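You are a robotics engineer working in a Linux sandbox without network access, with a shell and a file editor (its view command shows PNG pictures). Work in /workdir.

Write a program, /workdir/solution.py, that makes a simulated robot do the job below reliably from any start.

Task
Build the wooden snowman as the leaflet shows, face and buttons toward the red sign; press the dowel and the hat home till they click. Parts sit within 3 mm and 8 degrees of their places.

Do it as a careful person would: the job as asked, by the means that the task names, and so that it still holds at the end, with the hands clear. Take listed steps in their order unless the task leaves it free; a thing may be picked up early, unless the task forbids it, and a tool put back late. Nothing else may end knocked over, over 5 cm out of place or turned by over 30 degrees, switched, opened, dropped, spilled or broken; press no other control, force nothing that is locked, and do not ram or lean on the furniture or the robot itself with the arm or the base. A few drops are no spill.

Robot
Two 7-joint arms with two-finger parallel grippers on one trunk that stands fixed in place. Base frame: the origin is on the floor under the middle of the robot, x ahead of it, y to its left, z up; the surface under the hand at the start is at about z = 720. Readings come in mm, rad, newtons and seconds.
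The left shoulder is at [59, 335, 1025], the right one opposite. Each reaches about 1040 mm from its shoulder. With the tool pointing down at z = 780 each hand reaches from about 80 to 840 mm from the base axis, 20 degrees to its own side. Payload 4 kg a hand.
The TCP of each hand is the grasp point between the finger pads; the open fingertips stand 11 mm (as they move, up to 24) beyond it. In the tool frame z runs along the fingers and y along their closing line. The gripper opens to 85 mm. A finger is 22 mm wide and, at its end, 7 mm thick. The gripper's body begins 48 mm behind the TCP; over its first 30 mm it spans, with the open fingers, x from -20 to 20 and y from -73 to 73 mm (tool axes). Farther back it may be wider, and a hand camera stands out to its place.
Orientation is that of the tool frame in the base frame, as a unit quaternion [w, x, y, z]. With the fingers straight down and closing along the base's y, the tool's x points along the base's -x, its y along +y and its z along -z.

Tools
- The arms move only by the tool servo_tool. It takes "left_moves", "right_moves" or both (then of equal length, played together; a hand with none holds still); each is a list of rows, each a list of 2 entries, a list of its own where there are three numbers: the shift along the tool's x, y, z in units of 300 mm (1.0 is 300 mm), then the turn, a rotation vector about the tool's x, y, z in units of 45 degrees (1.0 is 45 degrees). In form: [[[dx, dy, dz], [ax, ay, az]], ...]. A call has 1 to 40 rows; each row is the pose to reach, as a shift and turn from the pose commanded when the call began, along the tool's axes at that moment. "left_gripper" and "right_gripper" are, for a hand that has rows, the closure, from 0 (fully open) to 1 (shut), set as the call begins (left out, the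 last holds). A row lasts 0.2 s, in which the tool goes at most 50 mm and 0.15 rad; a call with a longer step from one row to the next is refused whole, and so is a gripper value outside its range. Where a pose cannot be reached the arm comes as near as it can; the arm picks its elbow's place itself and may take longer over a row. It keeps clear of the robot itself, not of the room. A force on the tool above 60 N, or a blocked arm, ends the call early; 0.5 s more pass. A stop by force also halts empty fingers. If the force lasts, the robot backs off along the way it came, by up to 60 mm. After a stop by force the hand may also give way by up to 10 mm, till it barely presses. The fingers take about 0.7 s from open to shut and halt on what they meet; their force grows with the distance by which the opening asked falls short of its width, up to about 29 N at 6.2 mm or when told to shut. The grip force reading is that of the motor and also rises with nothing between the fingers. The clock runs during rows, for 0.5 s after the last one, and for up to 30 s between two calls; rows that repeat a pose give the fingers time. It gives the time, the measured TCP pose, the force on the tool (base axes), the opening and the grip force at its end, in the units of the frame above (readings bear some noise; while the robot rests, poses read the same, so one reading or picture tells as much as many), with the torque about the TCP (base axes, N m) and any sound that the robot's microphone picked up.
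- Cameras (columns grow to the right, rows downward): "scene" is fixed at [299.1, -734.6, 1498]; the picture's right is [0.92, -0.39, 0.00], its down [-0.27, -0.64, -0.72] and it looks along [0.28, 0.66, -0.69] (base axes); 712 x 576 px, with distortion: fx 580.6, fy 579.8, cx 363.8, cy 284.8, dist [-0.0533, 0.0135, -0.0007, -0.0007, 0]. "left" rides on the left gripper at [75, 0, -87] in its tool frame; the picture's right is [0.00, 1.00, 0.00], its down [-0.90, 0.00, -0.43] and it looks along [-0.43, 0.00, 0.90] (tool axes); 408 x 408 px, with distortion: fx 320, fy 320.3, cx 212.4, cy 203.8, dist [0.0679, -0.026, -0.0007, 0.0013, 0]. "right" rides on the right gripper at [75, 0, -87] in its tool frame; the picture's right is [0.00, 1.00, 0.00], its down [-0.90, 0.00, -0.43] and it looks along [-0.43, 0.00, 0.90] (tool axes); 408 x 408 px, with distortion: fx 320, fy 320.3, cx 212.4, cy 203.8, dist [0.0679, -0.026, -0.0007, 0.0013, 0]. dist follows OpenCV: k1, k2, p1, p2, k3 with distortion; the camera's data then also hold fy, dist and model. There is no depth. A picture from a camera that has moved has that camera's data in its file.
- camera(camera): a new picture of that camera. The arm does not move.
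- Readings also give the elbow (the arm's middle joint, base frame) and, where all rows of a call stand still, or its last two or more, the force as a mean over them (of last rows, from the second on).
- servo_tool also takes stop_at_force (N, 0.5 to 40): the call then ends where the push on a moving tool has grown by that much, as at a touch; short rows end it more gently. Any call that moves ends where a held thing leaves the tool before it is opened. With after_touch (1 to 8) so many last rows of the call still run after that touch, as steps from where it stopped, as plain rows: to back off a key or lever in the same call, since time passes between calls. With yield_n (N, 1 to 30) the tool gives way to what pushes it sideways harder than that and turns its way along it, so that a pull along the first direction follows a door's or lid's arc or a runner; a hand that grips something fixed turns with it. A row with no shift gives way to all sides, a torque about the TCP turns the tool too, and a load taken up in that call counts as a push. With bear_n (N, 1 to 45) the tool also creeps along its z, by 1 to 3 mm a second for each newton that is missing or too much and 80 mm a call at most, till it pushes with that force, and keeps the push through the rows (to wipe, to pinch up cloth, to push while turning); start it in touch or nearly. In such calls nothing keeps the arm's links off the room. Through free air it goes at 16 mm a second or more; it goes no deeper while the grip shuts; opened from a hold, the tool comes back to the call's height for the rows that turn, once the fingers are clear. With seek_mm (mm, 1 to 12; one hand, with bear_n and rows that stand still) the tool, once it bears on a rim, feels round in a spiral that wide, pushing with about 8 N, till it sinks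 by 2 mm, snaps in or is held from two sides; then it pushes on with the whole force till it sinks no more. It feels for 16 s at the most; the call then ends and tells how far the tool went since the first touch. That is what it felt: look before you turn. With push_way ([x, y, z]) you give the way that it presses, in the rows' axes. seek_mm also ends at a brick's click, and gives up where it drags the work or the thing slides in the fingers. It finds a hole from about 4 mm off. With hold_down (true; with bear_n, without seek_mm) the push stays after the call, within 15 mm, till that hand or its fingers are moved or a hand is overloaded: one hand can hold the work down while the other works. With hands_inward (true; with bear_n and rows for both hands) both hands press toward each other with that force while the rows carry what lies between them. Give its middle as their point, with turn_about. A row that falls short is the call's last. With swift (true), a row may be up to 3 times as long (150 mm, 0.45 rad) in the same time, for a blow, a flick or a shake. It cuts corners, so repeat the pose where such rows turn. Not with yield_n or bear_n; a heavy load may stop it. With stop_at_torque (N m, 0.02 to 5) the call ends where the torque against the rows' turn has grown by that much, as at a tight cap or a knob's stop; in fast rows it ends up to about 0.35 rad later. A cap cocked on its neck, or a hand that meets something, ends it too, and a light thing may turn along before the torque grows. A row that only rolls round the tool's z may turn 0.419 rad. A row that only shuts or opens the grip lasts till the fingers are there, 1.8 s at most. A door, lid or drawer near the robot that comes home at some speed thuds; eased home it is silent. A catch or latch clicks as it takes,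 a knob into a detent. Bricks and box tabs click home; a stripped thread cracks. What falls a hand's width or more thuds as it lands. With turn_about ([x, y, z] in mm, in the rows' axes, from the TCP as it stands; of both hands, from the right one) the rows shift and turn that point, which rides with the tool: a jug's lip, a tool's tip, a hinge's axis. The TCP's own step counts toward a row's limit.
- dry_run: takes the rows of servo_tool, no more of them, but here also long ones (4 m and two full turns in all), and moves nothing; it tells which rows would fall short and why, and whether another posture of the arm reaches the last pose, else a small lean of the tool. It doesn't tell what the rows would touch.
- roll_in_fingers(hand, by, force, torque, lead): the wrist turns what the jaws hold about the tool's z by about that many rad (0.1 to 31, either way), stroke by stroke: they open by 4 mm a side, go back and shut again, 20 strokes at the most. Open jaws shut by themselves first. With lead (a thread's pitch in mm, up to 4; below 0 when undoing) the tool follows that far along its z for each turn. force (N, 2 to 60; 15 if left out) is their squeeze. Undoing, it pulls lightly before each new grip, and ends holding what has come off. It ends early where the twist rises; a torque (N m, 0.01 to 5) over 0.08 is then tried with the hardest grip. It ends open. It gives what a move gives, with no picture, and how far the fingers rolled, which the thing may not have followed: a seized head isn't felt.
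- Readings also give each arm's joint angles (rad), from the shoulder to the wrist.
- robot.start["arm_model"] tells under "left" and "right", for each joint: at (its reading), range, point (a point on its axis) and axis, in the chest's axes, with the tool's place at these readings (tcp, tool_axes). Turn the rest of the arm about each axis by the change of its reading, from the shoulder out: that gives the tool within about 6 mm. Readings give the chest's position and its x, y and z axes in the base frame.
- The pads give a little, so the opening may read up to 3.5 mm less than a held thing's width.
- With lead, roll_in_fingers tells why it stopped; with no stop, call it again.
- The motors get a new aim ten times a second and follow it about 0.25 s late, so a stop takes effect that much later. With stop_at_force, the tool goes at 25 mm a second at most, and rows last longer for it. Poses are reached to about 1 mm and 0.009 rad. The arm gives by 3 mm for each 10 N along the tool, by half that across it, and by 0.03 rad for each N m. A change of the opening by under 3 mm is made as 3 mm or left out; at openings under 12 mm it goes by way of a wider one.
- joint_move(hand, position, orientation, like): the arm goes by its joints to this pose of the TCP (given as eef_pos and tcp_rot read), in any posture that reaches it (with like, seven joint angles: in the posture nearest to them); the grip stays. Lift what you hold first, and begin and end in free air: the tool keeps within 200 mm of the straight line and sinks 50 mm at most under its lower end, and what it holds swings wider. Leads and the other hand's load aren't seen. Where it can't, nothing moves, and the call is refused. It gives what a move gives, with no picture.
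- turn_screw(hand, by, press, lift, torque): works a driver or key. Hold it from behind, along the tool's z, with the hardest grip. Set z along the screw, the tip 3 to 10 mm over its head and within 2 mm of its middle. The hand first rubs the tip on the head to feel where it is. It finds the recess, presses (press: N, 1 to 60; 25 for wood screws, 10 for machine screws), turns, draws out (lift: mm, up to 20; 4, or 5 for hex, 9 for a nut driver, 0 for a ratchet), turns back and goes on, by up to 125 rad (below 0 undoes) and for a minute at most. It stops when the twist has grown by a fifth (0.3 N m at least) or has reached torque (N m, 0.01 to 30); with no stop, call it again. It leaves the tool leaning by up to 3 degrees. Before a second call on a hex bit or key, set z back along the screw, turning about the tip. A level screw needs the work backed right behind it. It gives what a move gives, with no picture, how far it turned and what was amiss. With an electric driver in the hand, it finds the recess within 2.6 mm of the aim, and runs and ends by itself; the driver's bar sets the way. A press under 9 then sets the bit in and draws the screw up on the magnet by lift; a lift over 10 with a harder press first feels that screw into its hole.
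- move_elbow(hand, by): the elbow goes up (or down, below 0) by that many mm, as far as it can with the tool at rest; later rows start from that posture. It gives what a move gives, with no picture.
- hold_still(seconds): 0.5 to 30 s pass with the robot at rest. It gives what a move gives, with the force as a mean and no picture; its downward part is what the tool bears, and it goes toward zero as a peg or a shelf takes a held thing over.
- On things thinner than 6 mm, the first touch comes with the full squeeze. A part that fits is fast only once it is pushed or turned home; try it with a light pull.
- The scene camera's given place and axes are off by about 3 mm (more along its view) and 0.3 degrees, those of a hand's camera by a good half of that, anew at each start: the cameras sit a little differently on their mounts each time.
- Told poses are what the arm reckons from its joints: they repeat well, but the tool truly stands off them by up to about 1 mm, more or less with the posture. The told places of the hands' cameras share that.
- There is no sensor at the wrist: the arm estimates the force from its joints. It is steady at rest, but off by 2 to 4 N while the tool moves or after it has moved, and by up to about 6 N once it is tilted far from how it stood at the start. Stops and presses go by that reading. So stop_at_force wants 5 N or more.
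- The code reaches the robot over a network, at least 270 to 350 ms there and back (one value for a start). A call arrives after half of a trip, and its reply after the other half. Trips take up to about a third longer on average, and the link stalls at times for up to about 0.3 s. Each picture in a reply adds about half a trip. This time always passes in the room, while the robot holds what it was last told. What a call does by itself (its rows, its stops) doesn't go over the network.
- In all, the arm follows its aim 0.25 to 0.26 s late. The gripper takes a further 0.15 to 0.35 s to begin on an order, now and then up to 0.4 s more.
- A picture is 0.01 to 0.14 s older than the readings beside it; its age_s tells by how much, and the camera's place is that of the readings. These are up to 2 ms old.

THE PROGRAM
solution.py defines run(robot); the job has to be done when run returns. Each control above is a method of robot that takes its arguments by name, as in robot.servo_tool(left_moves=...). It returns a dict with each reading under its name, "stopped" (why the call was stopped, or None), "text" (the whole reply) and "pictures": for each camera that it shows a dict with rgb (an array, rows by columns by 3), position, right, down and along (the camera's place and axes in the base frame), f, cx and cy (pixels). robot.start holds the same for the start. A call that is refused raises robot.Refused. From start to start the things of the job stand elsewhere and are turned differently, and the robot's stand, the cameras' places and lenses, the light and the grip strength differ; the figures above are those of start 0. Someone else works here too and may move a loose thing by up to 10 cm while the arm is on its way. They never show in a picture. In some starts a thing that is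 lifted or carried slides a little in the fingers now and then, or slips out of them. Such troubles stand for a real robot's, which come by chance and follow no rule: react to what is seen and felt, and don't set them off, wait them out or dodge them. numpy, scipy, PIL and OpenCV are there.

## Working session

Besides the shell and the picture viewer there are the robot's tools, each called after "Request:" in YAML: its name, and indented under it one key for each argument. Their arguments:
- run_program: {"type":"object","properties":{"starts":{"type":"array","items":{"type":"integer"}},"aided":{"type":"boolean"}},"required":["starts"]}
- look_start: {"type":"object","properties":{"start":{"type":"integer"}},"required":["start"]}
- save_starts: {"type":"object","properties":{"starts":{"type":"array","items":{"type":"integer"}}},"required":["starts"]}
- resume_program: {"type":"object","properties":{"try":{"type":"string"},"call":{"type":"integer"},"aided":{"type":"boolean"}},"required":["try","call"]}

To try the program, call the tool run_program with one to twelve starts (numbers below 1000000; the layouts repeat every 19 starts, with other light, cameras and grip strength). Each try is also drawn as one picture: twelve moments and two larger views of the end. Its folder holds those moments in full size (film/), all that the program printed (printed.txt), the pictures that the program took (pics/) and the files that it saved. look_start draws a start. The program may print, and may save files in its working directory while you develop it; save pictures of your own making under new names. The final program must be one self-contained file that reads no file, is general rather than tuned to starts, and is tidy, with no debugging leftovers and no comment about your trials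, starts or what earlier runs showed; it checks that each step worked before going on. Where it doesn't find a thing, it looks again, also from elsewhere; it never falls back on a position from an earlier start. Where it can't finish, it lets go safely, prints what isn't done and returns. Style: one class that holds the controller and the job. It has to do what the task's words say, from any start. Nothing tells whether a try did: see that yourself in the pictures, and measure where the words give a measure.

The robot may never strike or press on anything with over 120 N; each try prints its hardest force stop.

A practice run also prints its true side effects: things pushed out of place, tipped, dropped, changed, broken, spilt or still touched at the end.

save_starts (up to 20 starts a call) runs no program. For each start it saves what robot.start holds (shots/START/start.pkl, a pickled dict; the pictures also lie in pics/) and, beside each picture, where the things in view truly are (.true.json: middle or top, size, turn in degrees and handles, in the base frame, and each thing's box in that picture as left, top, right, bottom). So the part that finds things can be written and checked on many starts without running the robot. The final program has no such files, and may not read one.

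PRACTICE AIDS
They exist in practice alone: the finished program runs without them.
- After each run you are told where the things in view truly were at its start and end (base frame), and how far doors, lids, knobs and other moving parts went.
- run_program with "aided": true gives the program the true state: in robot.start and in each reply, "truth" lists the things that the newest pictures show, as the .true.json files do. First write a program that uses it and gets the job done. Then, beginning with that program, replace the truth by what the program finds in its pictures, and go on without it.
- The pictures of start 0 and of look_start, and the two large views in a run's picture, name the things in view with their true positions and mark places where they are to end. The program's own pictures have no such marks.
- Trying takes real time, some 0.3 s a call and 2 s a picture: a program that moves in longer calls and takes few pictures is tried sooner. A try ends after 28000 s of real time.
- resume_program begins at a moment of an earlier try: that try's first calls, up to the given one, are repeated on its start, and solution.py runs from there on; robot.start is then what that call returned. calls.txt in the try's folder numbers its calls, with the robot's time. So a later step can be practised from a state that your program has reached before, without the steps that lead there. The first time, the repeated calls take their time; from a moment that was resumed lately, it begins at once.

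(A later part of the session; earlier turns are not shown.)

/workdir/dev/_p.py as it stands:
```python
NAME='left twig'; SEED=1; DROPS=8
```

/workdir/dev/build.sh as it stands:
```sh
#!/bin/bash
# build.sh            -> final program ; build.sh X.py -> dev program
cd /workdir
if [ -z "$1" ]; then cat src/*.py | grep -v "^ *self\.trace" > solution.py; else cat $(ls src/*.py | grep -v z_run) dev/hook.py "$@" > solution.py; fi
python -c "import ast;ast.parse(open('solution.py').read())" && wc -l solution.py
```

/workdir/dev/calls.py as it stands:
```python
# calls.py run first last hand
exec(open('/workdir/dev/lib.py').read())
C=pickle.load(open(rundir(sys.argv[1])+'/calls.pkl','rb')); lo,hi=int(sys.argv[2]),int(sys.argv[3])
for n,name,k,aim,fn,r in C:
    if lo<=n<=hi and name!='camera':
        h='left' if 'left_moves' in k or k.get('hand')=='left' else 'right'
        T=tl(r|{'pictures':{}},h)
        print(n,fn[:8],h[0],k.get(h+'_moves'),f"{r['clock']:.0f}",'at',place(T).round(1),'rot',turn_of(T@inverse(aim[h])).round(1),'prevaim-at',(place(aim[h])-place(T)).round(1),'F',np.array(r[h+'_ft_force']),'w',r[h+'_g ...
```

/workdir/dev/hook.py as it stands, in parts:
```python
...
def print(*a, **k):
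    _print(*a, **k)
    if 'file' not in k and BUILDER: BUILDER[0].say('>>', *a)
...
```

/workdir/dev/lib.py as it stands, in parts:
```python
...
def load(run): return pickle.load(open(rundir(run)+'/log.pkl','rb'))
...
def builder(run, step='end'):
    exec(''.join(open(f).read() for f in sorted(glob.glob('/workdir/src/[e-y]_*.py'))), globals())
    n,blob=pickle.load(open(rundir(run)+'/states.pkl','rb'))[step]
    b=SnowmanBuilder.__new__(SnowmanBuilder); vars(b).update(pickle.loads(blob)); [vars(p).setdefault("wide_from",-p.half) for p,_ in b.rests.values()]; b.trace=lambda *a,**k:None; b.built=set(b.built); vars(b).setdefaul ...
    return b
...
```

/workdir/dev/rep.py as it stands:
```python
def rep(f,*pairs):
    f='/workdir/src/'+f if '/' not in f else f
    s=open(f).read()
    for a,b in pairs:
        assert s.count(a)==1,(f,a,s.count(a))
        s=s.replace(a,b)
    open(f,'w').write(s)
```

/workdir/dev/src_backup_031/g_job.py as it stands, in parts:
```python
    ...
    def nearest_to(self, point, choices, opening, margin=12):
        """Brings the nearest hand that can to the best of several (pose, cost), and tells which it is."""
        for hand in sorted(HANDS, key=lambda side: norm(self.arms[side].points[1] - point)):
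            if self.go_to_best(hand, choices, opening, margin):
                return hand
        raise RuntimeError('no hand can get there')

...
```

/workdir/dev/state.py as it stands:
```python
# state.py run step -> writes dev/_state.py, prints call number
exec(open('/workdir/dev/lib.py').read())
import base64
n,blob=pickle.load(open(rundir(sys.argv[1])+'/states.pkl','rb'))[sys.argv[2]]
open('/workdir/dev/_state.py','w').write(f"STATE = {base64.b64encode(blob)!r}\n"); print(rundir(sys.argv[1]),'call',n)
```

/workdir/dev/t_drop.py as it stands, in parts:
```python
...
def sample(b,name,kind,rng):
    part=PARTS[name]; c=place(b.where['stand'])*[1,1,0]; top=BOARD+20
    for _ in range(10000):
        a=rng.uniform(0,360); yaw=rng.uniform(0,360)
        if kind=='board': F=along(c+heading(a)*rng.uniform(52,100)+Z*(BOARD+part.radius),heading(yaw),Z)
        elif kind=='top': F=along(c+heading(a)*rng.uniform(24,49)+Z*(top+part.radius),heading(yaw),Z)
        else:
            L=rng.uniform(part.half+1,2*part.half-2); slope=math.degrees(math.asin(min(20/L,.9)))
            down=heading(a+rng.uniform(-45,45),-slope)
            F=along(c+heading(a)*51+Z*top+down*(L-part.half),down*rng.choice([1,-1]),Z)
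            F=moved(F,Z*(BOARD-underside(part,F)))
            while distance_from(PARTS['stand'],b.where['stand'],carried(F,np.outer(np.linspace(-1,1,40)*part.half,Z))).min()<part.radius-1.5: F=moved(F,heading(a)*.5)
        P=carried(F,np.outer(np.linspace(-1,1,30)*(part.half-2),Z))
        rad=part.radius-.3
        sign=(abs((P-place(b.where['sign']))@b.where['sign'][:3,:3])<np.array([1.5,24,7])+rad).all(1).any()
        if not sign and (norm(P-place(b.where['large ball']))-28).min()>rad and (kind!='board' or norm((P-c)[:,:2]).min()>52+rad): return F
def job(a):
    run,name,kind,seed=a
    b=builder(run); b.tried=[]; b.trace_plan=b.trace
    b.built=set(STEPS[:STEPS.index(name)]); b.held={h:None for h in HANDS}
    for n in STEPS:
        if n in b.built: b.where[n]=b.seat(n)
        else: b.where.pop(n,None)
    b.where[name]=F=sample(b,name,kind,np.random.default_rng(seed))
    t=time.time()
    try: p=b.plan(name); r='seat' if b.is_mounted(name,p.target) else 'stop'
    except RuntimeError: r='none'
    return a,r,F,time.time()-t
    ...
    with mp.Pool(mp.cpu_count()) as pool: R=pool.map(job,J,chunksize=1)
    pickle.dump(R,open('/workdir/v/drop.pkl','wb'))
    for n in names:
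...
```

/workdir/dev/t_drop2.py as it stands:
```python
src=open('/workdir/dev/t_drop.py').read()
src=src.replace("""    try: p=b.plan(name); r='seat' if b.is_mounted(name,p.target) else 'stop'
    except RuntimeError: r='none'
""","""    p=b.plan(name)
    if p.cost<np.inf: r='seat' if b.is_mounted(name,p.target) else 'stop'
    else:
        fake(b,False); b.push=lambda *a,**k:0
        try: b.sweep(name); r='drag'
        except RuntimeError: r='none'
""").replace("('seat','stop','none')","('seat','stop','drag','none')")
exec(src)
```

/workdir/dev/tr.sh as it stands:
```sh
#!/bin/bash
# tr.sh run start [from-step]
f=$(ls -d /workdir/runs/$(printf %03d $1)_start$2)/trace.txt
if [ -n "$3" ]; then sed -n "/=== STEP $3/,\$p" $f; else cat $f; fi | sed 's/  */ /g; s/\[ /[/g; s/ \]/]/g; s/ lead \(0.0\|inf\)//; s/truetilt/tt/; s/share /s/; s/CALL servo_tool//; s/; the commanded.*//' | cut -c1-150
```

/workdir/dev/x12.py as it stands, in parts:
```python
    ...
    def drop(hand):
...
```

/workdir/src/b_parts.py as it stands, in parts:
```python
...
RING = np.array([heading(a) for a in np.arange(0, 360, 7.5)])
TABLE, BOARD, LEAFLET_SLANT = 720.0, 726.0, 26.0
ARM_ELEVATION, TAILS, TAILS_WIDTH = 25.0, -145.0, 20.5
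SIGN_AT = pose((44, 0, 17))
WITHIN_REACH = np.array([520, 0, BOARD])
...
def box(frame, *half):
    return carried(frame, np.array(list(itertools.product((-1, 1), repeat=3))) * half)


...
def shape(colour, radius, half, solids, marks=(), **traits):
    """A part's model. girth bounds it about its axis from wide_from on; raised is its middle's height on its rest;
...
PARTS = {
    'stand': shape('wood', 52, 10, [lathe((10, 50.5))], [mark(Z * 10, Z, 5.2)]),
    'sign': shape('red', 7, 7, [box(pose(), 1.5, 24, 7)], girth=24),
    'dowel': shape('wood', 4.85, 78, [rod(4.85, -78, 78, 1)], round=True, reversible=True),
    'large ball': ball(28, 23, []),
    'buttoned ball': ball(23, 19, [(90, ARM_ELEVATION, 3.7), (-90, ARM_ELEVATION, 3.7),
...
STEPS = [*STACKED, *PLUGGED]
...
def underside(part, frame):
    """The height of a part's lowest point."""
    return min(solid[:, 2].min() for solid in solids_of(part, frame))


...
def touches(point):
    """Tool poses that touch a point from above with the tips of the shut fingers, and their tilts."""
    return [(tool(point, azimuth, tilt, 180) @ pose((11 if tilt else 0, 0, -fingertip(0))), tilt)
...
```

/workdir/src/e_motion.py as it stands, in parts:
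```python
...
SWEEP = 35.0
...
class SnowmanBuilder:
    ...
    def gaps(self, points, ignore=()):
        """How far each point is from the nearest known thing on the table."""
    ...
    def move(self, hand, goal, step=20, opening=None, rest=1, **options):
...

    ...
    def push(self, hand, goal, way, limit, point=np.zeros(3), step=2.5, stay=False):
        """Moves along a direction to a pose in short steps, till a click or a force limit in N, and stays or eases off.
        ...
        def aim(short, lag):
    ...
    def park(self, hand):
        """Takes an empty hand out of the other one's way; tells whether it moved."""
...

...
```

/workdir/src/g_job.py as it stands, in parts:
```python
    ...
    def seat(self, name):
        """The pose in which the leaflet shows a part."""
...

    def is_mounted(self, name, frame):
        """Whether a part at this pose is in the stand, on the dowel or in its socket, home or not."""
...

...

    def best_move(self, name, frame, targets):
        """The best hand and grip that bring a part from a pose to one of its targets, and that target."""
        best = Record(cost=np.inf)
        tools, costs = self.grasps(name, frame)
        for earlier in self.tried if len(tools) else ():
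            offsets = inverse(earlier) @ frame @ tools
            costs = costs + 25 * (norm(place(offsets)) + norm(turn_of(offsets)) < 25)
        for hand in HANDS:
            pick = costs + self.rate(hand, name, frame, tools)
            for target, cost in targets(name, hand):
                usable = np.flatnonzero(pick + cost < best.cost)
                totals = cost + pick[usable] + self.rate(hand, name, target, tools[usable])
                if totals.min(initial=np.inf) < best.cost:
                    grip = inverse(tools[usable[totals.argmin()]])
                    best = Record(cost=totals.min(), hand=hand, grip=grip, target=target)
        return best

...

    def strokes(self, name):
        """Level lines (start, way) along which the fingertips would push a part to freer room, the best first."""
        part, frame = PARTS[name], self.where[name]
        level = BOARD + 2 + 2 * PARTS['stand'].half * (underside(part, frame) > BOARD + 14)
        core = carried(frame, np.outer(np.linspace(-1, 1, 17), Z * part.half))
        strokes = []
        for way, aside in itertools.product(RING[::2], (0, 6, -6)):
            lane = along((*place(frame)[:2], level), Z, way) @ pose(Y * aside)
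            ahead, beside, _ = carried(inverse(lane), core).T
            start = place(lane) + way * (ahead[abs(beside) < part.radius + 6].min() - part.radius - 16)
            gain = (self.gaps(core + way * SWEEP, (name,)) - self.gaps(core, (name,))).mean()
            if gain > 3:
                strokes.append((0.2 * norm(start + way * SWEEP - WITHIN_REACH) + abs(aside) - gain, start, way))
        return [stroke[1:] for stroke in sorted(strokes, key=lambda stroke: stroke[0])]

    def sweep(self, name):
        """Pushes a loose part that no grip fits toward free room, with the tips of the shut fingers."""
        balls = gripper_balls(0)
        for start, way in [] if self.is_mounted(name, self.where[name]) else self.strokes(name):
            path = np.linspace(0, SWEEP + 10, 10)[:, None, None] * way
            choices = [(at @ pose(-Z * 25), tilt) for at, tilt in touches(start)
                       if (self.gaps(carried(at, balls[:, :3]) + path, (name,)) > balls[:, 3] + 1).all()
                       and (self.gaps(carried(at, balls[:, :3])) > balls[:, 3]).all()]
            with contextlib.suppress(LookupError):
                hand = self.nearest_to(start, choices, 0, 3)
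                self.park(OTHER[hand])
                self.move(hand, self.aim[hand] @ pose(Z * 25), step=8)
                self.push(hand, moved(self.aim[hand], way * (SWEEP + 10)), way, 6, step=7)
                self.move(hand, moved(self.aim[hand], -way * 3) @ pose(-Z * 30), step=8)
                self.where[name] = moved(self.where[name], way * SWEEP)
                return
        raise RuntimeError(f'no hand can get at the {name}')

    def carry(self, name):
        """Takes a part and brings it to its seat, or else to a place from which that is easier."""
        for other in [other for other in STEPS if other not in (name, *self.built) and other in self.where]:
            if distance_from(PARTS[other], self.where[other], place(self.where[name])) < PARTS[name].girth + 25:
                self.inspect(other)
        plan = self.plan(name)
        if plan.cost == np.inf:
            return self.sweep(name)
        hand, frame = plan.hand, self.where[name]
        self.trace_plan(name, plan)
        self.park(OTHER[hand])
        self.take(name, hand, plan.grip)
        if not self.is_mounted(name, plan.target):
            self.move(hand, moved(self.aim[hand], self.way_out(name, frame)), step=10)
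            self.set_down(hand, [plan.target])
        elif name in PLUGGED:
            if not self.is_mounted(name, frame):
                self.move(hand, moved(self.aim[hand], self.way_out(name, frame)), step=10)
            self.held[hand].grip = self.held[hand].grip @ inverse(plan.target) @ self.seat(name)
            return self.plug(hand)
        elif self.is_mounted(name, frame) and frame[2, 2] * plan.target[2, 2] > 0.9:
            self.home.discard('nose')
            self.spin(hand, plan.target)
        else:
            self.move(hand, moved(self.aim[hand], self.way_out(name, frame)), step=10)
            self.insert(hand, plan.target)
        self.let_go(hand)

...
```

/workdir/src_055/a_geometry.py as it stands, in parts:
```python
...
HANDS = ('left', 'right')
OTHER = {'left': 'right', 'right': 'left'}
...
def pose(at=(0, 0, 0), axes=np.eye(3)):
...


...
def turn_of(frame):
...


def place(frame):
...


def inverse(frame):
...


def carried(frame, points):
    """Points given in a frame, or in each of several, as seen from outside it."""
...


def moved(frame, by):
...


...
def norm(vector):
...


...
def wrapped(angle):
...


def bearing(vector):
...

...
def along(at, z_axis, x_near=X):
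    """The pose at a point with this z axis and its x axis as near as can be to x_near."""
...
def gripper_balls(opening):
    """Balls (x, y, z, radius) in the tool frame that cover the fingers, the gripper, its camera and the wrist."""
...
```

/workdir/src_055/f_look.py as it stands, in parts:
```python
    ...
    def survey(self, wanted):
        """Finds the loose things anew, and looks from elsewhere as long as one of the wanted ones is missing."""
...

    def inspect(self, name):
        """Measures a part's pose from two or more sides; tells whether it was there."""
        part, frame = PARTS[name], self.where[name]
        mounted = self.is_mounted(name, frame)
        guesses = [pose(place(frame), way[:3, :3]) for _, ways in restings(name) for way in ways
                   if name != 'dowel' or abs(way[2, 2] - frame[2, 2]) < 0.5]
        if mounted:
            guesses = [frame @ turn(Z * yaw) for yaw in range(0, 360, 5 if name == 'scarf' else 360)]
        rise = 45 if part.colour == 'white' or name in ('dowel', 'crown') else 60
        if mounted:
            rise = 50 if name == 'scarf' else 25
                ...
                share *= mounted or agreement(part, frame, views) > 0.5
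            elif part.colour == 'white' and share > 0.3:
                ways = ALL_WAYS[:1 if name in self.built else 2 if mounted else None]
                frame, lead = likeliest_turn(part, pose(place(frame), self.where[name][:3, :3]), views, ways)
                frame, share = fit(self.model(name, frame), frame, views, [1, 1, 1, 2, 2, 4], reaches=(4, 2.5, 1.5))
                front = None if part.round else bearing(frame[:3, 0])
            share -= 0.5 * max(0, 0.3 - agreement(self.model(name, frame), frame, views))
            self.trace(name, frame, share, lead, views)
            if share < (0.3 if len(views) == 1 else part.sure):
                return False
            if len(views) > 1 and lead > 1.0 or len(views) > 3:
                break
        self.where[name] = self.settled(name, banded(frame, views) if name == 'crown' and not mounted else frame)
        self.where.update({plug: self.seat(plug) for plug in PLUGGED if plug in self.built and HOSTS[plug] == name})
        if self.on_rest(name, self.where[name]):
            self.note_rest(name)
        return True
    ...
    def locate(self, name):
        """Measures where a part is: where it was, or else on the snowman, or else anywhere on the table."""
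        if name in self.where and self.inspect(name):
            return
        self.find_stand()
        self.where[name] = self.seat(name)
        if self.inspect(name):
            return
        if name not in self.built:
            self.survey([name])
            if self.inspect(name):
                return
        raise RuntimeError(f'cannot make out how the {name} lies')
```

```bash
cd /workdir && python - <<'EOF'
exec(open('/workdir/dev/rep.py').read())
rep('b_parts.py',("SIGN_AT = pose((44, 0, 17))","SIGN_AT = along((44, 0, 17), Y)"),
("shape('red', 7, 7, [box(pose(), 1.5, 24, 7)], girth=24)","shape('red', 7.2, 24, [box(pose(), 1.5, 7, 24)])"))
rep('/workdir/dev/t_drop.py',("np.array([1.5,24,7])","np.array([1.5,7,24])"),("    b.built=set(STEPS[:STEPS.index(name)])","    b.where['sign']=b.where['stand']@SIGN_AT; b.built=set(STEPS[:STEPS.index(name)])"))
EOF
sed -n '/^def outline(/,/^def fit(/p;/^def recognised(/,/^def /p' src/c_vision.py; time OMP_NUM_THREADS=1 python dev/t_drop2.py 24 "left twig" nose
```

```text
def outline(part, frame, view):
    """Points of a part that lie on its outline or on a mark's rim in a view, with their normals there."""
    points, normals, kinds = [], [], []
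    hulls = []
    for solid in part.solids:
        pixels = project(view, carried(frame, solid)).astype(np.float32)
        order = cv2.convexHull(pixels, returnPoints=False)[:, 0]
        hulls.append((solid[np.r_[order, order[0]]], pixels[np.r_[order, order[0]]]))
    for corners, pixels in hulls:
        run = np.r_[0, np.cumsum(norm(np.diff(pixels, axis=0)) + 1e-6)]
        stops = np.arange(0, run[-1], max(2.0, run[-1] / 240))
        edge = np.searchsorted(run, stops, 'right') - 1
        share = ((stops - run[edge]) / np.diff(run)[edge])[:, None]
        way = pixels[edge + 1] - pixels[edge]
        there = pixels[edge] + way * share
        on_part = corners[edge] * (1 - share) + corners[edge + 1] * share
        keep = (on_part[:, 2] > part.shown[0]) & (on_part[:, 2] < part.shown[1])
        for _, other in hulls:
            if other is not pixels:
                keep &= [cv2.pointPolygonTest(other, (float(u), float(v)), True) < -1.5 for u, v in there]
        points.append(on_part[keep])
        normals.append(unit(way[:, ::-1] * [1, -1])[keep])
        kinds.append(np.zeros(keep.sum()))
    for spot in part.marks:
        where = frame @ spot.frame
        if where[:3, 2] @ unit(place(view.camera) - place(where)) > 0.3:
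            rim = carried(spot.frame, RING[::max(1, round(5 / spot.radius))] * spot.radius)
            pixels = project(view, carried(frame, rim))
            way = np.roll(pixels, 1, 0) - np.roll(pixels, -1, 0)
            points.append(rim)
            normals.append(unit(way[:, ::-1] * [1, -1]))
            kinds.append(np.ones(len(rim)))
    return np.concatenate(points), np.concatenate(normals), np.concatenate(kinds) > 0


def edges(part, frame, view, reach):
    """The picture's edges within some pixels of the part's outline."""
    points, normals, is_mark = outline(part, frame, view)
    pixels = project(view, carried(frame, points))
    seen = sample(view.free, pixels) > 0.99
    points, normals, is_mark, pixels = points[seen], normals[seen], is_mark[seen], pixels[seen]
    if not len(points):
        return Record(view=view, points=points, normals=normals, is_mark=is_mark, pixels=pixels, tried=0)
    steps = np.arange(-reach - 1.5, reach + 1.6, 0.5)
    lines = pixels[:, None] + normals[:, None] * steps[:, None]
    sideways = normals[:, None, ::-1] * [0.8, -0.8]
    colours = sum(sample(view.image, lines + sideways * k) for k in (-1, 0, 1)) / 3
    change = colours[:, 4:] - colours[:, :-4]
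    strength = np.where(is_mark[:, None], np.maximum(change.sum(-1), 0) / math.sqrt(3), norm(change))
    offsets = steps[2:-2]
    peaks = (strength[:, 1:-1] >= strength[:, :-2]) & (strength[:, 1:-1] > strength[:, 2:])
    merit = peaks * np.sqrt(strength[:, 1:-1]) * np.exp(-0.5 * (offsets[1:-1] / reach) ** 2)
    own = sample(likeness(view, part.colour), lines)
    merit *= 0.25 + np.where(is_mark[:, None], 0, np.maximum(own[:, :-6] - own[:, 6:], 0))
    best, rows = merit.argmax(1) + 1, np.arange(len(points))
    before, top, after = (strength[rows, best + k] for k in (-1, 0, 1))
    offset = offsets[best] + 0.25 * (after - before) / np.maximum(2 * top - before - after, 1e-3)
    good = (merit.max(1) > 0) & (top > 9)
    return Record(view=view, points=points[good], normals=normals[good], is_mark=is_mark[good],
                  pixels=(pixels + normals * offset[:, None])[good], tried=len(points))


def misses(found, frame):
    """By how many pixels the edges lie outside the outline of a part at this pose."""
    return ((found.pixels - project(found.view, carried(frame, found.points))) * found.normals).sum(-1)


def nudged(frame, change, axes):
    """A pose after three shifts and three turns along the given axes."""
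    return moved(turned(frame, axes @ change[3:6]), axes @ change[:3])


def solve(residuals, spread, start, scale):
    """Robust least squares; each unknown is expected at zero within its spread."""
    values = np.array(start, float)
    free = np.flatnonzero(spread)
    for _ in range(3):
        now = residuals(values)
        slopes = np.column_stack([(residuals(values + 0.01 * np.eye(len(values))[i]) - now) / 0.01 for i in free])
        weighted = slopes.T / (1 + (now / scale) ** 2) ** 2
        prior = 1 / spread[free] ** 2
        values[free] -= np.linalg.solve(weighted @ slopes + np.diag(prior), weighted @ now + prior * values[free])
    return values


def fit(part, frame, views, spread, axes=np.eye(3), reaches=(9, 6, 4, 2.5, 1.5)):
def recognised(part, guesses, views, spread, reach=30):
    """The best fit of a part that sets out from some guesses at its pose: (pose, share of its outline seen)."""
    tries = []
    for guess in guesses:
        found = [(view, *match(part, guess, view, reach)) for view in views]
        found = [(view, score, place(frame)) for view, score, frame in found if score is not None]
        if found:
            seen, scores, points = zip(*found)
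            tries.append((np.mean(scores), pose(crossing(points, seen), guess[:3, :3])))
    starts = [frame for score, frame in sorted(tries, key=lambda entry: -entry[0])[:3] if score > 0.3]
    fits = [(guesses[0], 0)] + [fit(part, frame, views, spread) for frame in starts + guesses * (len(guesses) == 1)]
    if len(guesses) == 1 and max(share for _, share in fits) < 0.75:
        fits += [fit(part, moved(guesses[0], 4 * way), views, spread) for way in (X, Y, -X, -Y)]
    return max(fits, key=lambda entry: entry[1])


def fitted_mount(views, stands):
left twig board {'seat': 5, 'stop': 12, 'drag': 7, 'none': 0} 4s
left twig lean {'seat': 0, 'stop': 6, 'drag': 14, 'none': 4} 6s
left twig top {'seat': 3, 'stop': 1, 'drag': 13, 'none': 7} 5s
nose board {'seat': 7, 'stop': 7, 'drag': 10, 'none': 0} 4s
nose lean {'seat': 0, 'stop': 3, 'drag': 21, 'none': 0} 5s
nose top {'seat': 0, 'stop': 1, 'drag': 19, 'none': 4} 4s
real	3m21.420s
user	6m39.255s
sys	0m0.173s
```

```bash
cd /workdir && cat > dev/t_none.py <<'EOF'
exec(open('/workdir/dev/t_drop.py').read().split("def job(a)")[0])
R=pickle.load(open('/workdir/v/drop.pkl','rb'))
for (run,name,kind,seed),r,F,t in R:
    if r!='none': continue
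    b=builder(run); b.tried=[]; b.built=set(STEPS[:STEPS.index(name)]); b.held={h:None for h in HANDS}; b.where['sign']=b.where['stand']@SIGN_AT
    for n in STEPS:
        if n in b.built: b.where[n]=b.seat(n)
        else: b.where.pop(n,None)
    b.where[name]=F; d=place(F)-place(b.where['stand']); S=b.strokes(name); balls=gripper_balls(0); n=0
    for start,way in S:
        path=np.linspace(0,SWEEP+10,10)[:,None,None]*way
        n+=sum((b.gaps(carried(at,balls[:,:3])+path,(name,))>balls[:,3]+1).all() and (b.gaps(carried(at,balls[:,:3]))>balls[:,3]).all() for at,tilt in touches(start))
    print(run,name,kind,f'r {norm(d[:2]):.0f} az {bearing(d):.0f} z {d[2]:.0f} dir-az {wrapped(bearing(F[:3,2])-bearing(d)):.0f} slope {math.degrees(math.asin(F[2,2])):.0f} strokes {len(S)} choices {n}')
EOF
OMP_NUM_THREADS=1 python dev/t_none.py
```

```text
55:217 left twig lean r 54 az -132 z 10 dir-az -42 slope -36 strokes 36 choices 0
55:217 left twig lean r 56 az 101 z 9 dir-az 2 slope -33 strokes 39 choices 0
55:217 left twig lean r 55 az 133 z 10 dir-az 13 slope -34 strokes 36 choices 0
55:213 left twig lean r 56 az -113 z 9 dir-az -32 slope -33 strokes 36 choices 0
55:217 left twig top r 33 az 141 z 13 dir-az -74 slope 0 strokes 36 choices 0
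55:217 left twig top r 40 az 135 z 13 dir-az -139 slope 0 strokes 36 choices 0
55:217 left twig top r 32 az 118 z 13 dir-az -122 slope 0 strokes 36 choices 0
55:217 left twig top r 29 az 90 z 13 dir-az -109 slope 0 strokes 33 choices 0
55:217 left twig top r 25 az 125 z 13 dir-az 98 slope 0 strokes 30 choices 0
55:217 left twig top r 31 az 144 z 13 dir-az 115 slope 0 strokes 30 choices 0
55:217 left twig top r 27 az 101 z 13 dir-az 65 slope 0 strokes 30 choices 0
55:217 nose top r 33 az 141 z 16 dir-az -74 slope 0 strokes 27 choices 0
55:213 nose top r 34 az 103 z 16 dir-az -83 slope 0 strokes 30 choices 0
55:217 nose top r 30 az 172 z 16 dir-az -86 slope 0 strokes 18 choices 0
55:217 nose top r 31 az 144 z 16 dir-az 115 slope 0 strokes 24 choices 0
```

```bash
cd /workdir && python - <<'EOF'
exec(open('/workdir/dev/rep.py').read())
rep('g_job.py',("(0, 6, -6)):","(0, 6, -6, 14, -14, 24, -24)):"),
("""            start = place(lane) + way * (ahead[abs(beside) < part.radius + 6].min() - part.radius - 16)
            gain = (self.gaps(core + way * SWEEP, (name,)) - self.gaps(core, (name,))).mean()
            if gain > 3:
""","""            met = ahead[abs(beside) < part.radius + 4]
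            gain = (self.gaps(core + way * SWEEP, (name,)) - self.gaps(core, (name,))).mean()
            if len(met) and gain > 3:
                start = place(lane) + way * (met.min() - part.radius - 16)
"""))
EOF
OMP_NUM_THREADS=1 python dev/t_none.py; dev/build.sh dev/_state.py dev/_p.py dev/x12.py
```

```text
55:217 left twig lean r 54 az -132 z 10 dir-az -42 slope -36 strokes 68 choices 125
55:217 left twig lean r 56 az 101 z 9 dir-az 2 slope -33 strokes 77 choices 239
55:217 left twig lean r 55 az 133 z 10 dir-az 13 slope -34 strokes 70 choices 177
55:213 left twig lean r 56 az -113 z 9 dir-az -32 slope -33 strokes 70 choices 182
55:217 left twig top r 33 az 141 z 13 dir-az -74 slope 0 strokes 72 choices 70
55:217 left twig top r 40 az 135 z 13 dir-az -139 slope 0 strokes 72 choices 80
55:217 left twig top r 32 az 118 z 13 dir-az -122 slope 0 strokes 72 choices 28
55:217 left twig top r 29 az 90 z 13 dir-az -109 slope 0 strokes 65 choices 17
55:217 left twig top r 25 az 125 z 13 dir-az 98 slope 0 strokes 62 choices 24
55:217 left twig top r 31 az 144 z 13 dir-az 115 slope 0 strokes 58 choices 34
55:217 left twig top r 27 az 101 z 13 dir-az 65 slope 0 strokes 60 choices 3
55:217 nose top r 33 az 141 z 16 dir-az -74 slope 0 strokes 55 choices 40
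55:213 nose top r 34 az 103 z 16 dir-az -83 slope 0 strokes 60 choices 38
55:217 nose top r 30 az 172 z 16 dir-az -86 slope 0 strokes 42 choices 0
55:217 nose top r 31 az 144 z 16 dir-az 115 slope 0 strokes 44 choices 14
2131 solution.py
```

```bash
cd /workdir && cat dev/t_false.py
```

```text
# t_false.py out runs... : share and agreement of true fits and of parts that are not there
exec(open('/workdir/dev/lib.py').read())
import re
rows=[]
rng=np.random.default_rng(0)
def trial(b,e,seq,name,frame,built,kind,tag):
    b.where=dict(e['where']); b.where[name]=frame; b.built=set(built); V=iter([mkview(x) for x in seq]); b.look=lambda *a,**k: next(V)
    got=[]; b.trace=lambda n,f,s,l,v: got.append((f,s,agreement(b.model(n,f),f,v),len(v)))
    try: ok=b.inspect(name)
    except StopIteration: ok='more'
    T,s,ag,k=got[-1]
    tn={v:k for k,v in NAMES.items()}.get(name,'twig arm')
    errs=[norm(np.array(x['centre'])-place(T)) for y in seq for x in y['truth'] if x['name']==tn]
    rows.append((tag,seq[-1]['n'],name,kind,T[2,3]>760 and b.is_mounted(name,T),ok,s,ag,k,min(errs,default=999)))
for d in [x for r in sys.argv[2:] for x in ([rundir(r)] if ':' in r else sorted(glob.glob(f'/workdir/runs/0{r}_*')))]:
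    L=load(d); txt=open(d+'/trace.txt').read(); b=builder(d,'end')
    nv={int(m.group(1)):int(m.group(2)) for m in re.finditer(r'\[(\d+) \d+s\] inspect [a-z ]+ [lr] (\d) ',txt)}
    for i,e in enumerate(L):
        if nv.get(e['n'])!=1: continue
        seq=[e]
        while i+len(seq)<len(L) and nv.get(L[i+len(seq)]['n'])==len(seq)+1: seq.append(L[i+len(seq)])
        name=e['fits'][0][0]; frame=e['where'][name]; tag=d.split('/')[-1]
        trial(b,e,seq,name,frame,e['built'],'true',tag)
        b.where=dict(e['where']); b.built=set(e['built'])
        if name not in e['built'] and len(seq)>1:
            k=STEPS.index(name)
            if b.is_mounted(name,frame):
                if k+1<len(STEPS):
                    b.built.add(name); nxt=STEPS[k+1]
                    trial(b,e,seq,nxt,b.seat(nxt),set(b.built),'seat',tag)
            else:
                trial(b,e,seq,name,moved(frame,heading(rng.uniform(0,360))*65),e['built'],'gone',tag)
    pickle.dump(rows,open(sys.argv[1],'wb'))
```

```bash
cd /workdir && python - <<'EOF'
exec(open('/workdir/dev/rep.py').read())
rep('f_look.py',
('''    def inspect(self, name):
        """Measures a part's pose from two or more sides; tells whether it was there."""
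''','''    def inspect(self, name, enough=1.0):
        """Measures a part's pose from two or more sides; tells whether it was there.

        A smaller share of its outline than usual may be enough."""
'''),
("else part.sure):","else min(enough, part.sure)):"),
("""            self.survey([name])
            if self.inspect(name):
""","""            self.survey([name])
            if self.inspect(name, 0.55):
"""))
EOF
printf "NAME='left twig'; SEED=1; DROPS=10\n" > dev/_p.py; dev/build.sh dev/_state.py dev/_p.py dev/x12.py
```

```text
2133 solution.py
```

Request:
resume_program:
  try: "055_start213"
  call: 440
  aided: true

```text
start 213: the program ran to its end; ended at 2419 s after 657 calls; force stops 0; side effects: snow arm is still touched; picture: runs/059_start213/film.png
truly, at the start (base frame, mm): large ball middle [672.0, 28.0, 749.0], turned -103.0 degrees; buttoned ball middle [510.0, -269.0, 745.0], turned -10.0 degrees; felt scarf middle [516.0, 296.0, 730.0], turned -15.0 degrees; snowman head middle [509.0, 119.0, 742.0], turned 33.0 degrees; hat brim middle [705.0, -335.0, 737.0], turned -90.0 degrees; carrot nose middle [585.0, 155.0, 742.0], turned 180.0 degrees; twig arm middle [565.0, 247.0, 742.0], turned 90.0 degrees; twig arm middle [575.0, -447.0, 742.0], turned -90.0 degrees; long dowel middle [715.0, -235.0, 804.0], turned 180.0 degrees; hat crown middle [688.0, -450.0, 739.0], turned -171.0 degrees; log stand middle [645.0, -115.0, 743.0], turned -90.0 degrees; snowman project board middle [625.0, -115.0, 738.0], turned -90.0 degrees
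truly, at the end (base frame, mm): large ball middle [642.0, -139.0, 769.0], turned -49.0 degrees; buttoned ball middle [642.0, -140.0, 811.0], turned -94.0 degrees; felt scarf middle [647.0, -138.0, 834.0], turned -96.0 degrees; hat brim middle [643.0, -139.0, 872.0], turned 26.0 degrees; carrot nose middle [615.0, -138.0, 854.0], turned 177.0 degrees; twig arm middle [649.0, -39.0, 754.0], turned -161.0 degrees; twig arm middle [575.0, -447.0, 742.0], turned -90.0 degrees; hat crown middle [642.0, -140.0, 889.0], turned -115.0 degrees; snowman project board middle [625.0, -115.0, 738.0], turned -90.0 degrees; log stand middle [642.0, -140.0, 743.0], turned -95.0 degrees; snowman leaflet middle [905.0, -52.0, 853.0], turned -92.0 degrees
left twig: dropped on purpose
left twig: dropped on purpose
left twig: dropped on purpose
left twig: dropped on purpose
left twig: dropped on purpose
left twig: dropped on purpose
left twig: dropped on purpose
   REFUSED joint_move it found no way there; nothing moved
left twig: dropped on purpose
left twig: dropped on purpose
left twig: dropped on purpose
```

```bash
cd /workdir && dev/tr.sh 59 213 | cut -c1-110 | grep "DROP\|DRAG\|PLAN\|>>\|stopped" | grep -v purpose | head -70
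```

```text
[5 912s] PLAN left twig left cost 22 pick az -90 tilt 62 camaz -90 put az -88 tilt 37 camaz -88 [643. -78. 828
[15 938s] ##### DROP 1 [36. 45. 23.]
[24 958s] DRAG [35. 45. -7.] dir 131 slope 0
[43 997s] DRAG [53. 39. -7.] dir 132 slope 0
[64 1050s] PLAN left twig left cost 30 pick az -43 tilt 62 camaz -43 put az -86 tilt 37 camaz -86 [635. -82. 8
[78 1091s] ##### DROP 2 [-3. 51. 25.]
[111 1181s] DRAG [6. 55. -3.] dir -179 slope 7
[132 1228s] PLAN left twig right cost 63 pick az -138 tilt 0 camaz 42 put az -60 tilt 0 camaz -60 [540. -240. 
[156 1275s] PLAN left twig left cost 25 pick az -61 tilt 62 camaz -61 put az -88 tilt 37 camaz -88 [640. -87. 
[166 1299s] ##### DROP 3 [28. 48. 24.]
[178 1335s] DRAG [27. 59. -7.] dir 161 slope 0
[197 1374s] PLAN left twig right cost 89 pick az -176 tilt 0 camaz 4 put az -0 tilt 0 camaz 0 [540. -240. 729.
[222 1422s] PLAN left twig left cost 25 pick az 0 tilt 62 camaz 0 put az -89 tilt 37 camaz -89 [640. -88. 828.
[231 1450s] ##### DROP 4 [-13. 47. 23.]
[241 1478s] PLAN left twig left cost 31 pick az -18 tilt 62 camaz -18 put az -57 tilt 64 camaz -149 [640. -88.
[253 1509s] ##### DROP 5 [10. 54. 23.]
[262 1536s] DRAG [13. 62. -7.] dir 166 slope 0
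[283 1589s] PLAN left twig left cost 43 pick az -0 tilt 57 camaz -0 put az -88 tilt 32 camaz -88 [639. -87. 82
[294 1614s] ##### DROP 6 [5. 54. 22.]
[324 1685s] DRAG [-1. 63. -7.] dir -166 slope -0
[343 1728s] DRAG [15. 67. -7.] dir -166 slope -0
[381 1807s] PLAN left twig right cost 83 pick az -160 tilt 0 camaz 20 put az -60 tilt 0 camaz -60 [540. 40. 72
[406 1856s] PLAN left twig left cost 44 pick az -60 tilt 62 camaz -60 put az -88 tilt 37 camaz -88 [640. -89. 
[415 1877s] ##### DROP 7 [-28. 50. 26.]
[445 1946s] DRAG [-18. 64. -7.] dir -173 slope -0
[465 1994s] PLAN left twig left cost 25 pick az -2 tilt 62 camaz -2 put az -90 tilt 37 camaz -90 [643. -90. 82
[479 2026s] >> REFUSED joint_move it found no way there; nothing moved
[480 2030s] ##### DROP 8 [-21. 49. 23.]
[512 2110s] DRAG [-14. 59. -7.] dir -162 slope -0
[530 2147s] DRAG [8. 56. -7.] dir 171 slope 0
[551 2188s] DRAG [34. 60. -7.] dir 167 slope 0
[569 2220s] PLAN left twig left cost 25 pick az -11 tilt 62 camaz -11 put az -93 tilt 37 camaz -93 [645. -101.
[579 2249s] ##### DROP 9 [-8. 51. 24.]
[591 2280s] DRAG [1. 66. -7.] dir 178 slope 0
[610 2318s] PLAN left twig left cost 37 pick az -10 tilt 62 camaz -10 put az -94 tilt 37 camaz -94 [646. -101.
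[621 2344s] ##### DROP 10 [6. 54. 23.]
[631 2368s] DRAG [14. 71. -7.] dir -169 slope 0
[649 2398s] PLAN left twig left cost 45 pick az 19 tilt 57 camaz 19 put az -94 tilt 32 camaz -94 [644. -103. 8
```

```bash
cd /workdir && python dev/state.py 55:217 nose; printf "NAME='nose'; SEED=2; DROPS=8\n" > dev/_p.py; dev/build.sh dev/_state.py dev/_p.py dev/x12.py
```

```text
/workdir/runs/055_start217 call 333
2133 solution.py
```

Request:
resume_program:
  try: "055_start217"
  call: 333
  aided: true

```text
start 217: the program ran to its end; ended at 2332 s after 739 calls; force stops 0; side effects: snow nose is still touched; picture: runs/060_start217/film.png
truly, at the start (base frame, mm): large ball middle [616.0, 158.0, 749.0], turned 70.0 degrees; buttoned ball middle [586.0, -317.0, 745.0], turned 147.0 degrees; felt scarf middle [546.0, 300.0, 730.0], turned -92.0 degrees; snowman head middle [433.0, -216.0, 742.0], turned -113.0 degrees; hat brim middle [655.0, -285.0, 737.0], turned -90.0 degrees; carrot nose middle [535.0, 205.0, 742.0], turned 180.0 degrees; twig arm middle [515.0, 297.0, 742.0], turned 90.0 degrees; twig arm middle [525.0, -397.0, 742.0], turned -90.0 degrees; long dowel middle [665.0, -185.0, 804.0], turned 180.0 degrees; hat crown middle [631.0, -396.0, 739.0], turned -169.0 degrees; log stand middle [595.0, -65.0, 743.0], turned -90.0 degrees; snowman project board middle [575.0, -65.0, 738.0], turned -90.0 degrees; snowman leaflet middle [869.0, -80.0, 853.0], turned -91.0 degrees
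truly, at the end (base frame, mm): large ball middle [593.0, -74.0, 769.0], turned 157.0 degrees; buttoned ball middle [594.0, -74.0, 811.0], turned -92.0 degrees; felt scarf middle [598.0, -73.0, 834.0], turned -92.0 degrees; snowman head middle [594.0, -75.0, 854.0], turned -92.0 degrees; hat brim middle [594.0, -76.0, 872.0], turned -164.0 degrees; carrot nose middle [532.0, 0.0, 757.0], turned 34.0 degrees; twig arm middle [515.0, 297.0, 742.0], turned 90.0 degrees; twig arm middle [525.0, -397.0, 742.0], turned -90.0 degrees; hat crown middle [594.0, -77.0, 889.0], turned -55.0 degrees; snowman project board middle [575.0, -65.0, 738.0], turned -90.0 degrees; log stand middle [593.0, -73.0, 743.0], turned -92.0 degrees; snowman leaflet middle [869.0, -80.0, 853.0], turned -91.0 degrees
nose: the nose slipped out of the fingers
nose: dropped on purpose
nose: dropped on purpose
nose: the nose slipped out of the fingers
nose: dropped on purpose
nose: dropped on purpose
nose: dropped on purpose
nose: dropped on purpose
nose: dropped on purpose
nose: dropped on purpose
```

```bash
cd /workdir && dev/tr.sh 60 217 | cut -c1-110 | grep "DROP\|DRAG\|PLAN\|>>\|stopped" | grep -v purpose | head -70
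```

```text
[5 672s] PLAN nose right cost 70 pick az -0 tilt 45 camaz 180 put az -0 tilt 45 camaz 180 [500. 80. 731.] yaw 
[18 694s]  stopped in row 2 (right hand): the held thing left the tool
[18 696s] >> nose: the nose slipped out of the fingers
[39 735s] PLAN nose right cost 33 pick az 0 tilt 5 camaz -180 put az 84 tilt 60 camaz 175 [566. -63. 854.] yaw
[50 759s] ##### DROP 1 [-33. 43. 25.]
[59 777s] DRAG [-24. 54. -1.] dir -163 slope -11
[94 850s] PLAN nose left cost 33 pick az 18 tilt 5 camaz -162 put az -87 tilt 60 camaz -178 [566. -67. 854.] y
[104 871s] ##### DROP 2 [-33. 43. 22.]
[114 898s] DRAG [-23. 52. -5.] dir -156 slope 0
[152 995s] DRAG [-22. 53. -5.] dir -154 slope 0
[192 1092s] DRAG [-22. 53. -5.] dir -154 slope 0
[232 1190s] DRAG [-23. 54. -5.] dir -154 slope 0
[271 1281s] DRAG [-22. 52. -5.] dir -154 slope 0
[309 1366s] DRAG [-23. 54. -5.] dir -154 slope 0
[329 1412s] PLAN nose left cost 70 pick az -128 tilt 45 camaz 52 put az -120 tilt 45 camaz 60 [600. 100. 731.]
[354 1461s] PLAN nose left cost 33 pick az 60 tilt 5 camaz -120 put az -87 tilt 60 camaz -179 [565. -70. 854.]
[362 1475s]  stopped in row 4 (left hand): the held thing left the tool
[362 1477s] >> nose: the nose slipped out of the fingers
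[386 1532s] PLAN nose left cost 58 pick az 59 tilt 5 camaz -121 put az -87 tilt 60 camaz -179 [565. -70. 854.]
[396 1554s] ##### DROP 3 [-28. 45. 22.]
[425 1620s] PLAN nose left cost 82 pick az 20 tilt 45 camaz -160 put az -120 tilt 45 camaz 60 [480. 80. 731.] 
[454 1682s] PLAN nose left cost 33 pick az -119 tilt 5 camaz 61 put az -87 tilt 60 camaz -179 [566. -70. 854.]
[463 1699s] ##### DROP 4 [-29. 41. 24.]
[490 1762s] PLAN nose left cost 33 pick az -111 tilt 5 camaz 69 put az -87 tilt 60 camaz -178 [566. -71. 854.]
[500 1789s] ##### DROP 5 [-31. -46. 25.]
[527 1850s] DRAG [-53. -41. -5.] dir -80 slope 0
[566 1936s] DRAG [-44. -49. -5.] dir -78 slope 0
[585 1972s] PLAN nose left cost 33 pick az 64 tilt 5 camaz -116 put az -87 tilt 60 camaz -178 [566. -71. 854.]
[596 2000s] ##### DROP 6 [-35. 44. 22.]
[622 2058s] PLAN nose left cost 51 pick az 1 tilt 5 camaz -179 put az -87 tilt 60 camaz -179 [566. -70. 854.] 
[632 2083s] ##### DROP 7 [-32. -47. 26.]
[661 2151s] PLAN nose left cost 84 pick az 43 tilt 45 camaz -137 put az -120 tilt 45 camaz 60 [500. 80. 731.] 
[692 2221s] PLAN nose left cost 33 pick az 60 tilt 5 camaz -120 put az -87 tilt 60 camaz -178 [566. -71. 854.]
[702 2247s] ##### DROP 8 [-26. 45. 24.]
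[730 2312s] PLAN nose left cost 51 pick az -146 tilt 5 camaz 34 put az -87 tilt 60 camaz -178 [566. -71. 854.]
```

```bash
cd /workdir && dev/tr.sh 60 217 | sed -n '/DROP 2/,/DROP 3/p' | cut -c1-120 | head -22; python dev/calls.py 60:217 115 130 | cut -c1-150
```

```text
[104 871s] ##### DROP 2 [-33. 43. 22.]
[106 875s] >> nose: dropped on purpose
[112 892s] inspect nose r 1 [553.4 -19.5 757.4] az 11.4 tilt 54.9 s0.55 err [-16.6 -2.5 25.4] yaw -10.9 tt 179
[114 898s] inspect nose r 2 [569. -16.4 732.3] az 1.5 tilt 89.5 s0.87 err [-1. 0.6 0.3] yaw 0.4 tt 179
[114 898s] DRAG [-23. 52. -5.] dir -156 slope 0
[132 942s] inspect nose l 1 [593.7 8.3 731.5] az 180.0 tilt 90.0 s-0.15 err [23.7 25.3 0.5] yaw 154.0 tt 180
[136 949s] inspect nose r 1 [559.5 -67.1 847.9] az -0.0 tilt 72.4 s0.50 err [-10.5 -50.1 116.9] yaw -21.9 tt 180
[139 959s] inspect nose r 2 [558.8 -66.2 851.8] az -4.6 tilt 81.1 s0.28 err [-11.2 -49.2 120.8] yaw -28.5 tt 180
[150 989s] inspect nose r 1 [569.5 -12.9 738.6] az -153.1 tilt 94.8 s0.95 err [-0.5 4.1 7.6] yaw 2.6 tt 180
[152 995s] inspect nose r 2 [569.6 -15.8 732.8] az 52.3 tilt 89.4 s0.98 err [-0.4 1.2 1.8] yaw 0.2 tt 180
[152 995s] DRAG [-22. 53. -5.] dir -154 slope 0
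[169 1036s] inspect nose l 1 [578.6 -9.6 735.] az 18.7 tilt 57.7 s0.49 err [8.6 7.4 4.] yaw -9.6 tt 180
[172 1043s] inspect nose r 2 [594.4 8.9 731.5] az 180.0 tilt 90.0 s-0.15 err [24.4 25.9 0.5] yaw 154.0 tt 180
[176 1051s] inspect nose r 1 [569.4 -68.3 851.9] az -1.6 tilt 85.6 s0.38 err [-0.6 -51.3 120.9] yaw -27.1 tt 180
[178 1056s] inspect nose r 2 [568.6 -65.4 853.2] az 7.3 tilt 86.8 s0.37 err [-1.4 -48.4 122.2] yaw -23.9 tt 180
[190 1086s] inspect nose r 1 [569.7 -12.7 738.7] az -153.1 tilt 95.0 s0.92 err [-0.3 4.3 7.7] yaw 2.8 tt 180
[192 1092s] inspect nose r 2 [569.8 -15.8 732.4] az 67.4 tilt 89.8 s0.96 err [-0.2 1.2 1.4] yaw 0.4 tt 180
[192 1092s] DRAG [-22. 53. -5.] dir -154 slope 0
[209 1133s] inspect nose l 1 [578.6 -9.7 733.3] az 26.1 tilt 57.5 s0.52 err [8.6 7.3 2.3] yaw -6.9 tt 180
[212 1141s] inspect nose r 2 [594.6 8.9 731.5] az 180.0 tilt 90.0 s-0.15 err [24.6 25.9 0.5] yaw 154.0 tt 180
[216 1149s] inspect nose r 1 [569.3 -66.6 852.5] az 1.3 tilt 86.5 s0.32 err [-0.7 -49.6 121.5] yaw -23.8 tt 180
[218 1154s] inspect nose r 2 [567.4 -63.2 854.2] az -0.1 tilt 84.1 s0.34 err [-2.6 -46.2 123.2] yaw -27.5 tt 180
115 ready_fi r 2 910 at [561.8 -28.8 826.6] rot [-0.1 -0.3  0. ] prevaim-at [-0.1  0.2  0.7] F [-0.2  1.8  0.2] w 0.0 32.0
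116 <genexpr r 20 914 at [515.8 -38.9 775.7] rot [  45.4  -19.5 -103.1] prevaim-at [45.9 10.3 51.6] F [-0.6  1.4  0.3] w 0.0 32.0
117 sweep r 5 916 at [527.7 -35.1 754.3] rot [ 0.1 -0.  -0.1] prevaim-at [-11.7  -3.8  22. ] F [-0.9 -0.4  1.1] w 0.0 32.2
118 push r 2 917 at [534.2 -30.9 755.4] rot [ 0.1 -0.  -0.1] prevaim-at [-6.1 -4.7 -0.8] F [-0.2 -0.4 -0.4] w 0.0 32.1
119 push r 2 919 at [538.9 -26.  754. ] rot [ 0.1 -0.  -0.1] prevaim-at [-5.4 -5.1  1. ] F [-0.6 -0.1  1.4] w 0.0 32.2
120 push r 2 920 at [543.1 -21.2 754.5] rot [ 0.1 -0.1 -0.1] prevaim-at [-4.9 -4.8  0. ] F [ 0.6  1.4 -0.7] w 0.0 32.1
121 push r 2 921 at [547.2 -15.6 754.9] rot [ 0.1 -0.  -0.1] prevaim-at [-4.3 -5.2 -0.1] F [ 0.3  0.5 -0.6] w 0.0 32.1
122 push r 2 922 at [553.  -10.6 755.1] rot [ 0.  -0.  -0.1] prevaim-at [-5.4 -5.  -0. ] F [-0.6  1.   0.5] w 0.0 32.4
123 push r 2 924 at [558.   -6.1 754.2] rot [ 0.  -0.  -0.1] prevaim-at [-5.3 -4.7  0.8] F [-0.1  1.1  0.6] w 0.0 31.9
124 push r 2 925 at [560.   -3.6 755.2] rot [ 0.1 -0.  -0.1] prevaim-at [-2.2 -2.4 -0.5] F [-0.2 -0.1  0.3] w 0.0 32.6
125 sweep r 5 926 at [543.   -9.7 781. ] rot [ 0.1 -0.  -0.1] prevaim-at [ 17.    6.1 -26.1] F [ 0.7  0.4 -0.3] w 0.0 32.2
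126 ready_fi r 4 928 at [518.8 -16.3 823.6] rot [ 0.1 -0.  -0.1] prevaim-at [ 24.6   6.7 -42.7] F [ 0.1 -0.4  0.6] w 0.0 32.2
127 ready_fi r 2 930 at [519.1 -16.2 824.1] rot [ 0.1 -0.  -0.1] prevaim-at [0.1 0.1 0.1] F [ 0.4 -0.4  0.7] w 85.3 0.1
128 <genexpr r 20 936 at [509.6 -73.8 840.2] rot [-37.5 -11.   44.6] prevaim-at [  9.6  57.7 -16. ] F [0.5 1.5 1.4] w 85.3 0.0
130 ready_fi l 2 938 at [429.8 429.7 999.6] rot [ 0.1 -0.1 -0.5] prevaim-at [0.2 0.3 0.4] F [ 1.7 -0.5  0.9] w 85.3 0.0
```

```bash
cd /workdir && python - <<'EOF'
exec(open('/workdir/dev/rep.py').read())
s=open('src/g_job.py').read()
i,j=s.index('    def strokes(self, name):'),s.index('    def carry(self, name):')
s=s[:i]+'''    def strokes(self, name):
        """Where the fingertips could start to push a part to freer room, along the pose's x; the best come first."""
        part, frame = PARTS[name], self.where[name]
        level = BOARD + 2 + 2 * PARTS['stand'].half * (underside(part, frame) > BOARD + 14)
        core = carried(frame, np.outer(np.linspace(-1, 1, 17), Z * part.half))
        strokes = []
        for way, aside in itertools.product(RING[::2], (0, 6, -6, 14, -14, 24, -24)):
            lane = along((*place(frame)[:2], level), Z, way) @ pose(Y * aside)
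            ahead, beside, _ = carried(inverse(lane), core[2:-2]).T
            met = ahead[abs(beside) < part.radius + 3]
            gain = (self.gaps(core + way * SWEEP, (name,)) - self.gaps(core, (name,))).mean()
            if len(met) and gain > 3:
                start = lane @ pose(X * (met.min() - part.radius - part.half / 4 - 16))
                distance = norm(place(start) + way * SWEEP - WITHIN_REACH)
                strokes.append((0.2 * distance + abs(aside) - gain + self.reluctance(start, 40), start))
        return [start for _, start in sorted(strokes, key=lambda stroke: stroke[0])]

    def sweep(self, name):
        """Pushes a loose part that no grip fits toward free room, with the tips of the shut fingers."""
        balls = gripper_balls(0)
        for start in [] if self.is_mounted(name, self.where[name]) else self.strokes(name):
            way = start[:3, 0]
            path = np.linspace(0, SWEEP + 15, 10)[:, None, None] * way
            choices = [(at @ pose(-Z * 25), tilt) for at, tilt in touches(place(start))
                       if (self.gaps(carried(at, balls[:, :3]) + path, (name,)) > balls[:, 3] + 1).all()
                       and (self.gaps(carried(at, balls[:, :3])) > balls[:, 3]).all()]
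            with contextlib.suppress(LookupError):
                hand = self.nearest_to(place(start), choices, 0, 3)
                self.tried.append(start)
                self.park(OTHER[hand])
                self.move(hand, self.aim[hand] @ pose(Z * 25), step=8)
                self.push(hand, moved(self.aim[hand], path[-1, 0]), way, 6, step=7)
                self.move(hand, moved(self.aim[hand], -way * 3) @ pose(-Z * 30), step=8)
                self.where[name] = moved(self.where[name], way * SWEEP / 2)
                return
        raise RuntimeError(f'no hand can get at the {name}')

'''+s[j:]
open('src/g_job.py','w').write(s)
rep('g_job.py',
("""        for earlier in self.tried if len(tools) else ():
            offsets = inverse(earlier) @ frame @ tools
            costs = costs + 25 * (norm(place(offsets)) + norm(turn_of(offsets)) < 25)
""","""        if len(tools):
            costs = costs + self.reluctance(frame @ tools, 25)
"""),
("""    def best_move(self, name, frame, targets):
""","""    def reluctance(self, poses, likeness):
        \"\"\"The cost of poses that are within so many mm and degrees of those tried before in this step.\"\"\"
        offsets = [inverse(earlier) @ poses for earlier in self.tried]
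        return 25 * sum(norm(place(offset)) + norm(turn_of(offset)) < likeness for offset in offsets)

    def best_move(self, name, frame, targets):
"""))
rep('g_job.py',("def reluctance(self, poses, likeness)","def reluctance(self, poses, spread)"),("< likeness for offset","< spread for offset"))
rep('/workdir/dev/t_none.py',("    for start,way in S:\n","    for st in S:\n        start,way=place(st),st[:3,0]\n"))
EOF
awk 'length>120' src/*.py | head; time OMP_NUM_THREADS=1 python dev/t_drop2.py 16 "left twig" nose
```

```text
left twig board {'seat': 3, 'stop': 8, 'drag': 5, 'none': 0} 6s
left twig lean {'seat': 0, 'stop': 5, 'drag': 11, 'none': 0} 6s
left twig top {'seat': 2, 'stop': 1, 'drag': 13, 'none': 0} 7s
nose board {'seat': 5, 'stop': 3, 'drag': 8, 'none': 0} 6s
nose lean {'seat': 0, 'stop': 2, 'drag': 14, 'none': 0} 6s
nose top {'seat': 0, 'stop': 1, 'drag': 13, 'none': 2} 6s
real	2m31.153s
user	4m58.720s
sys	0m0.167s
```

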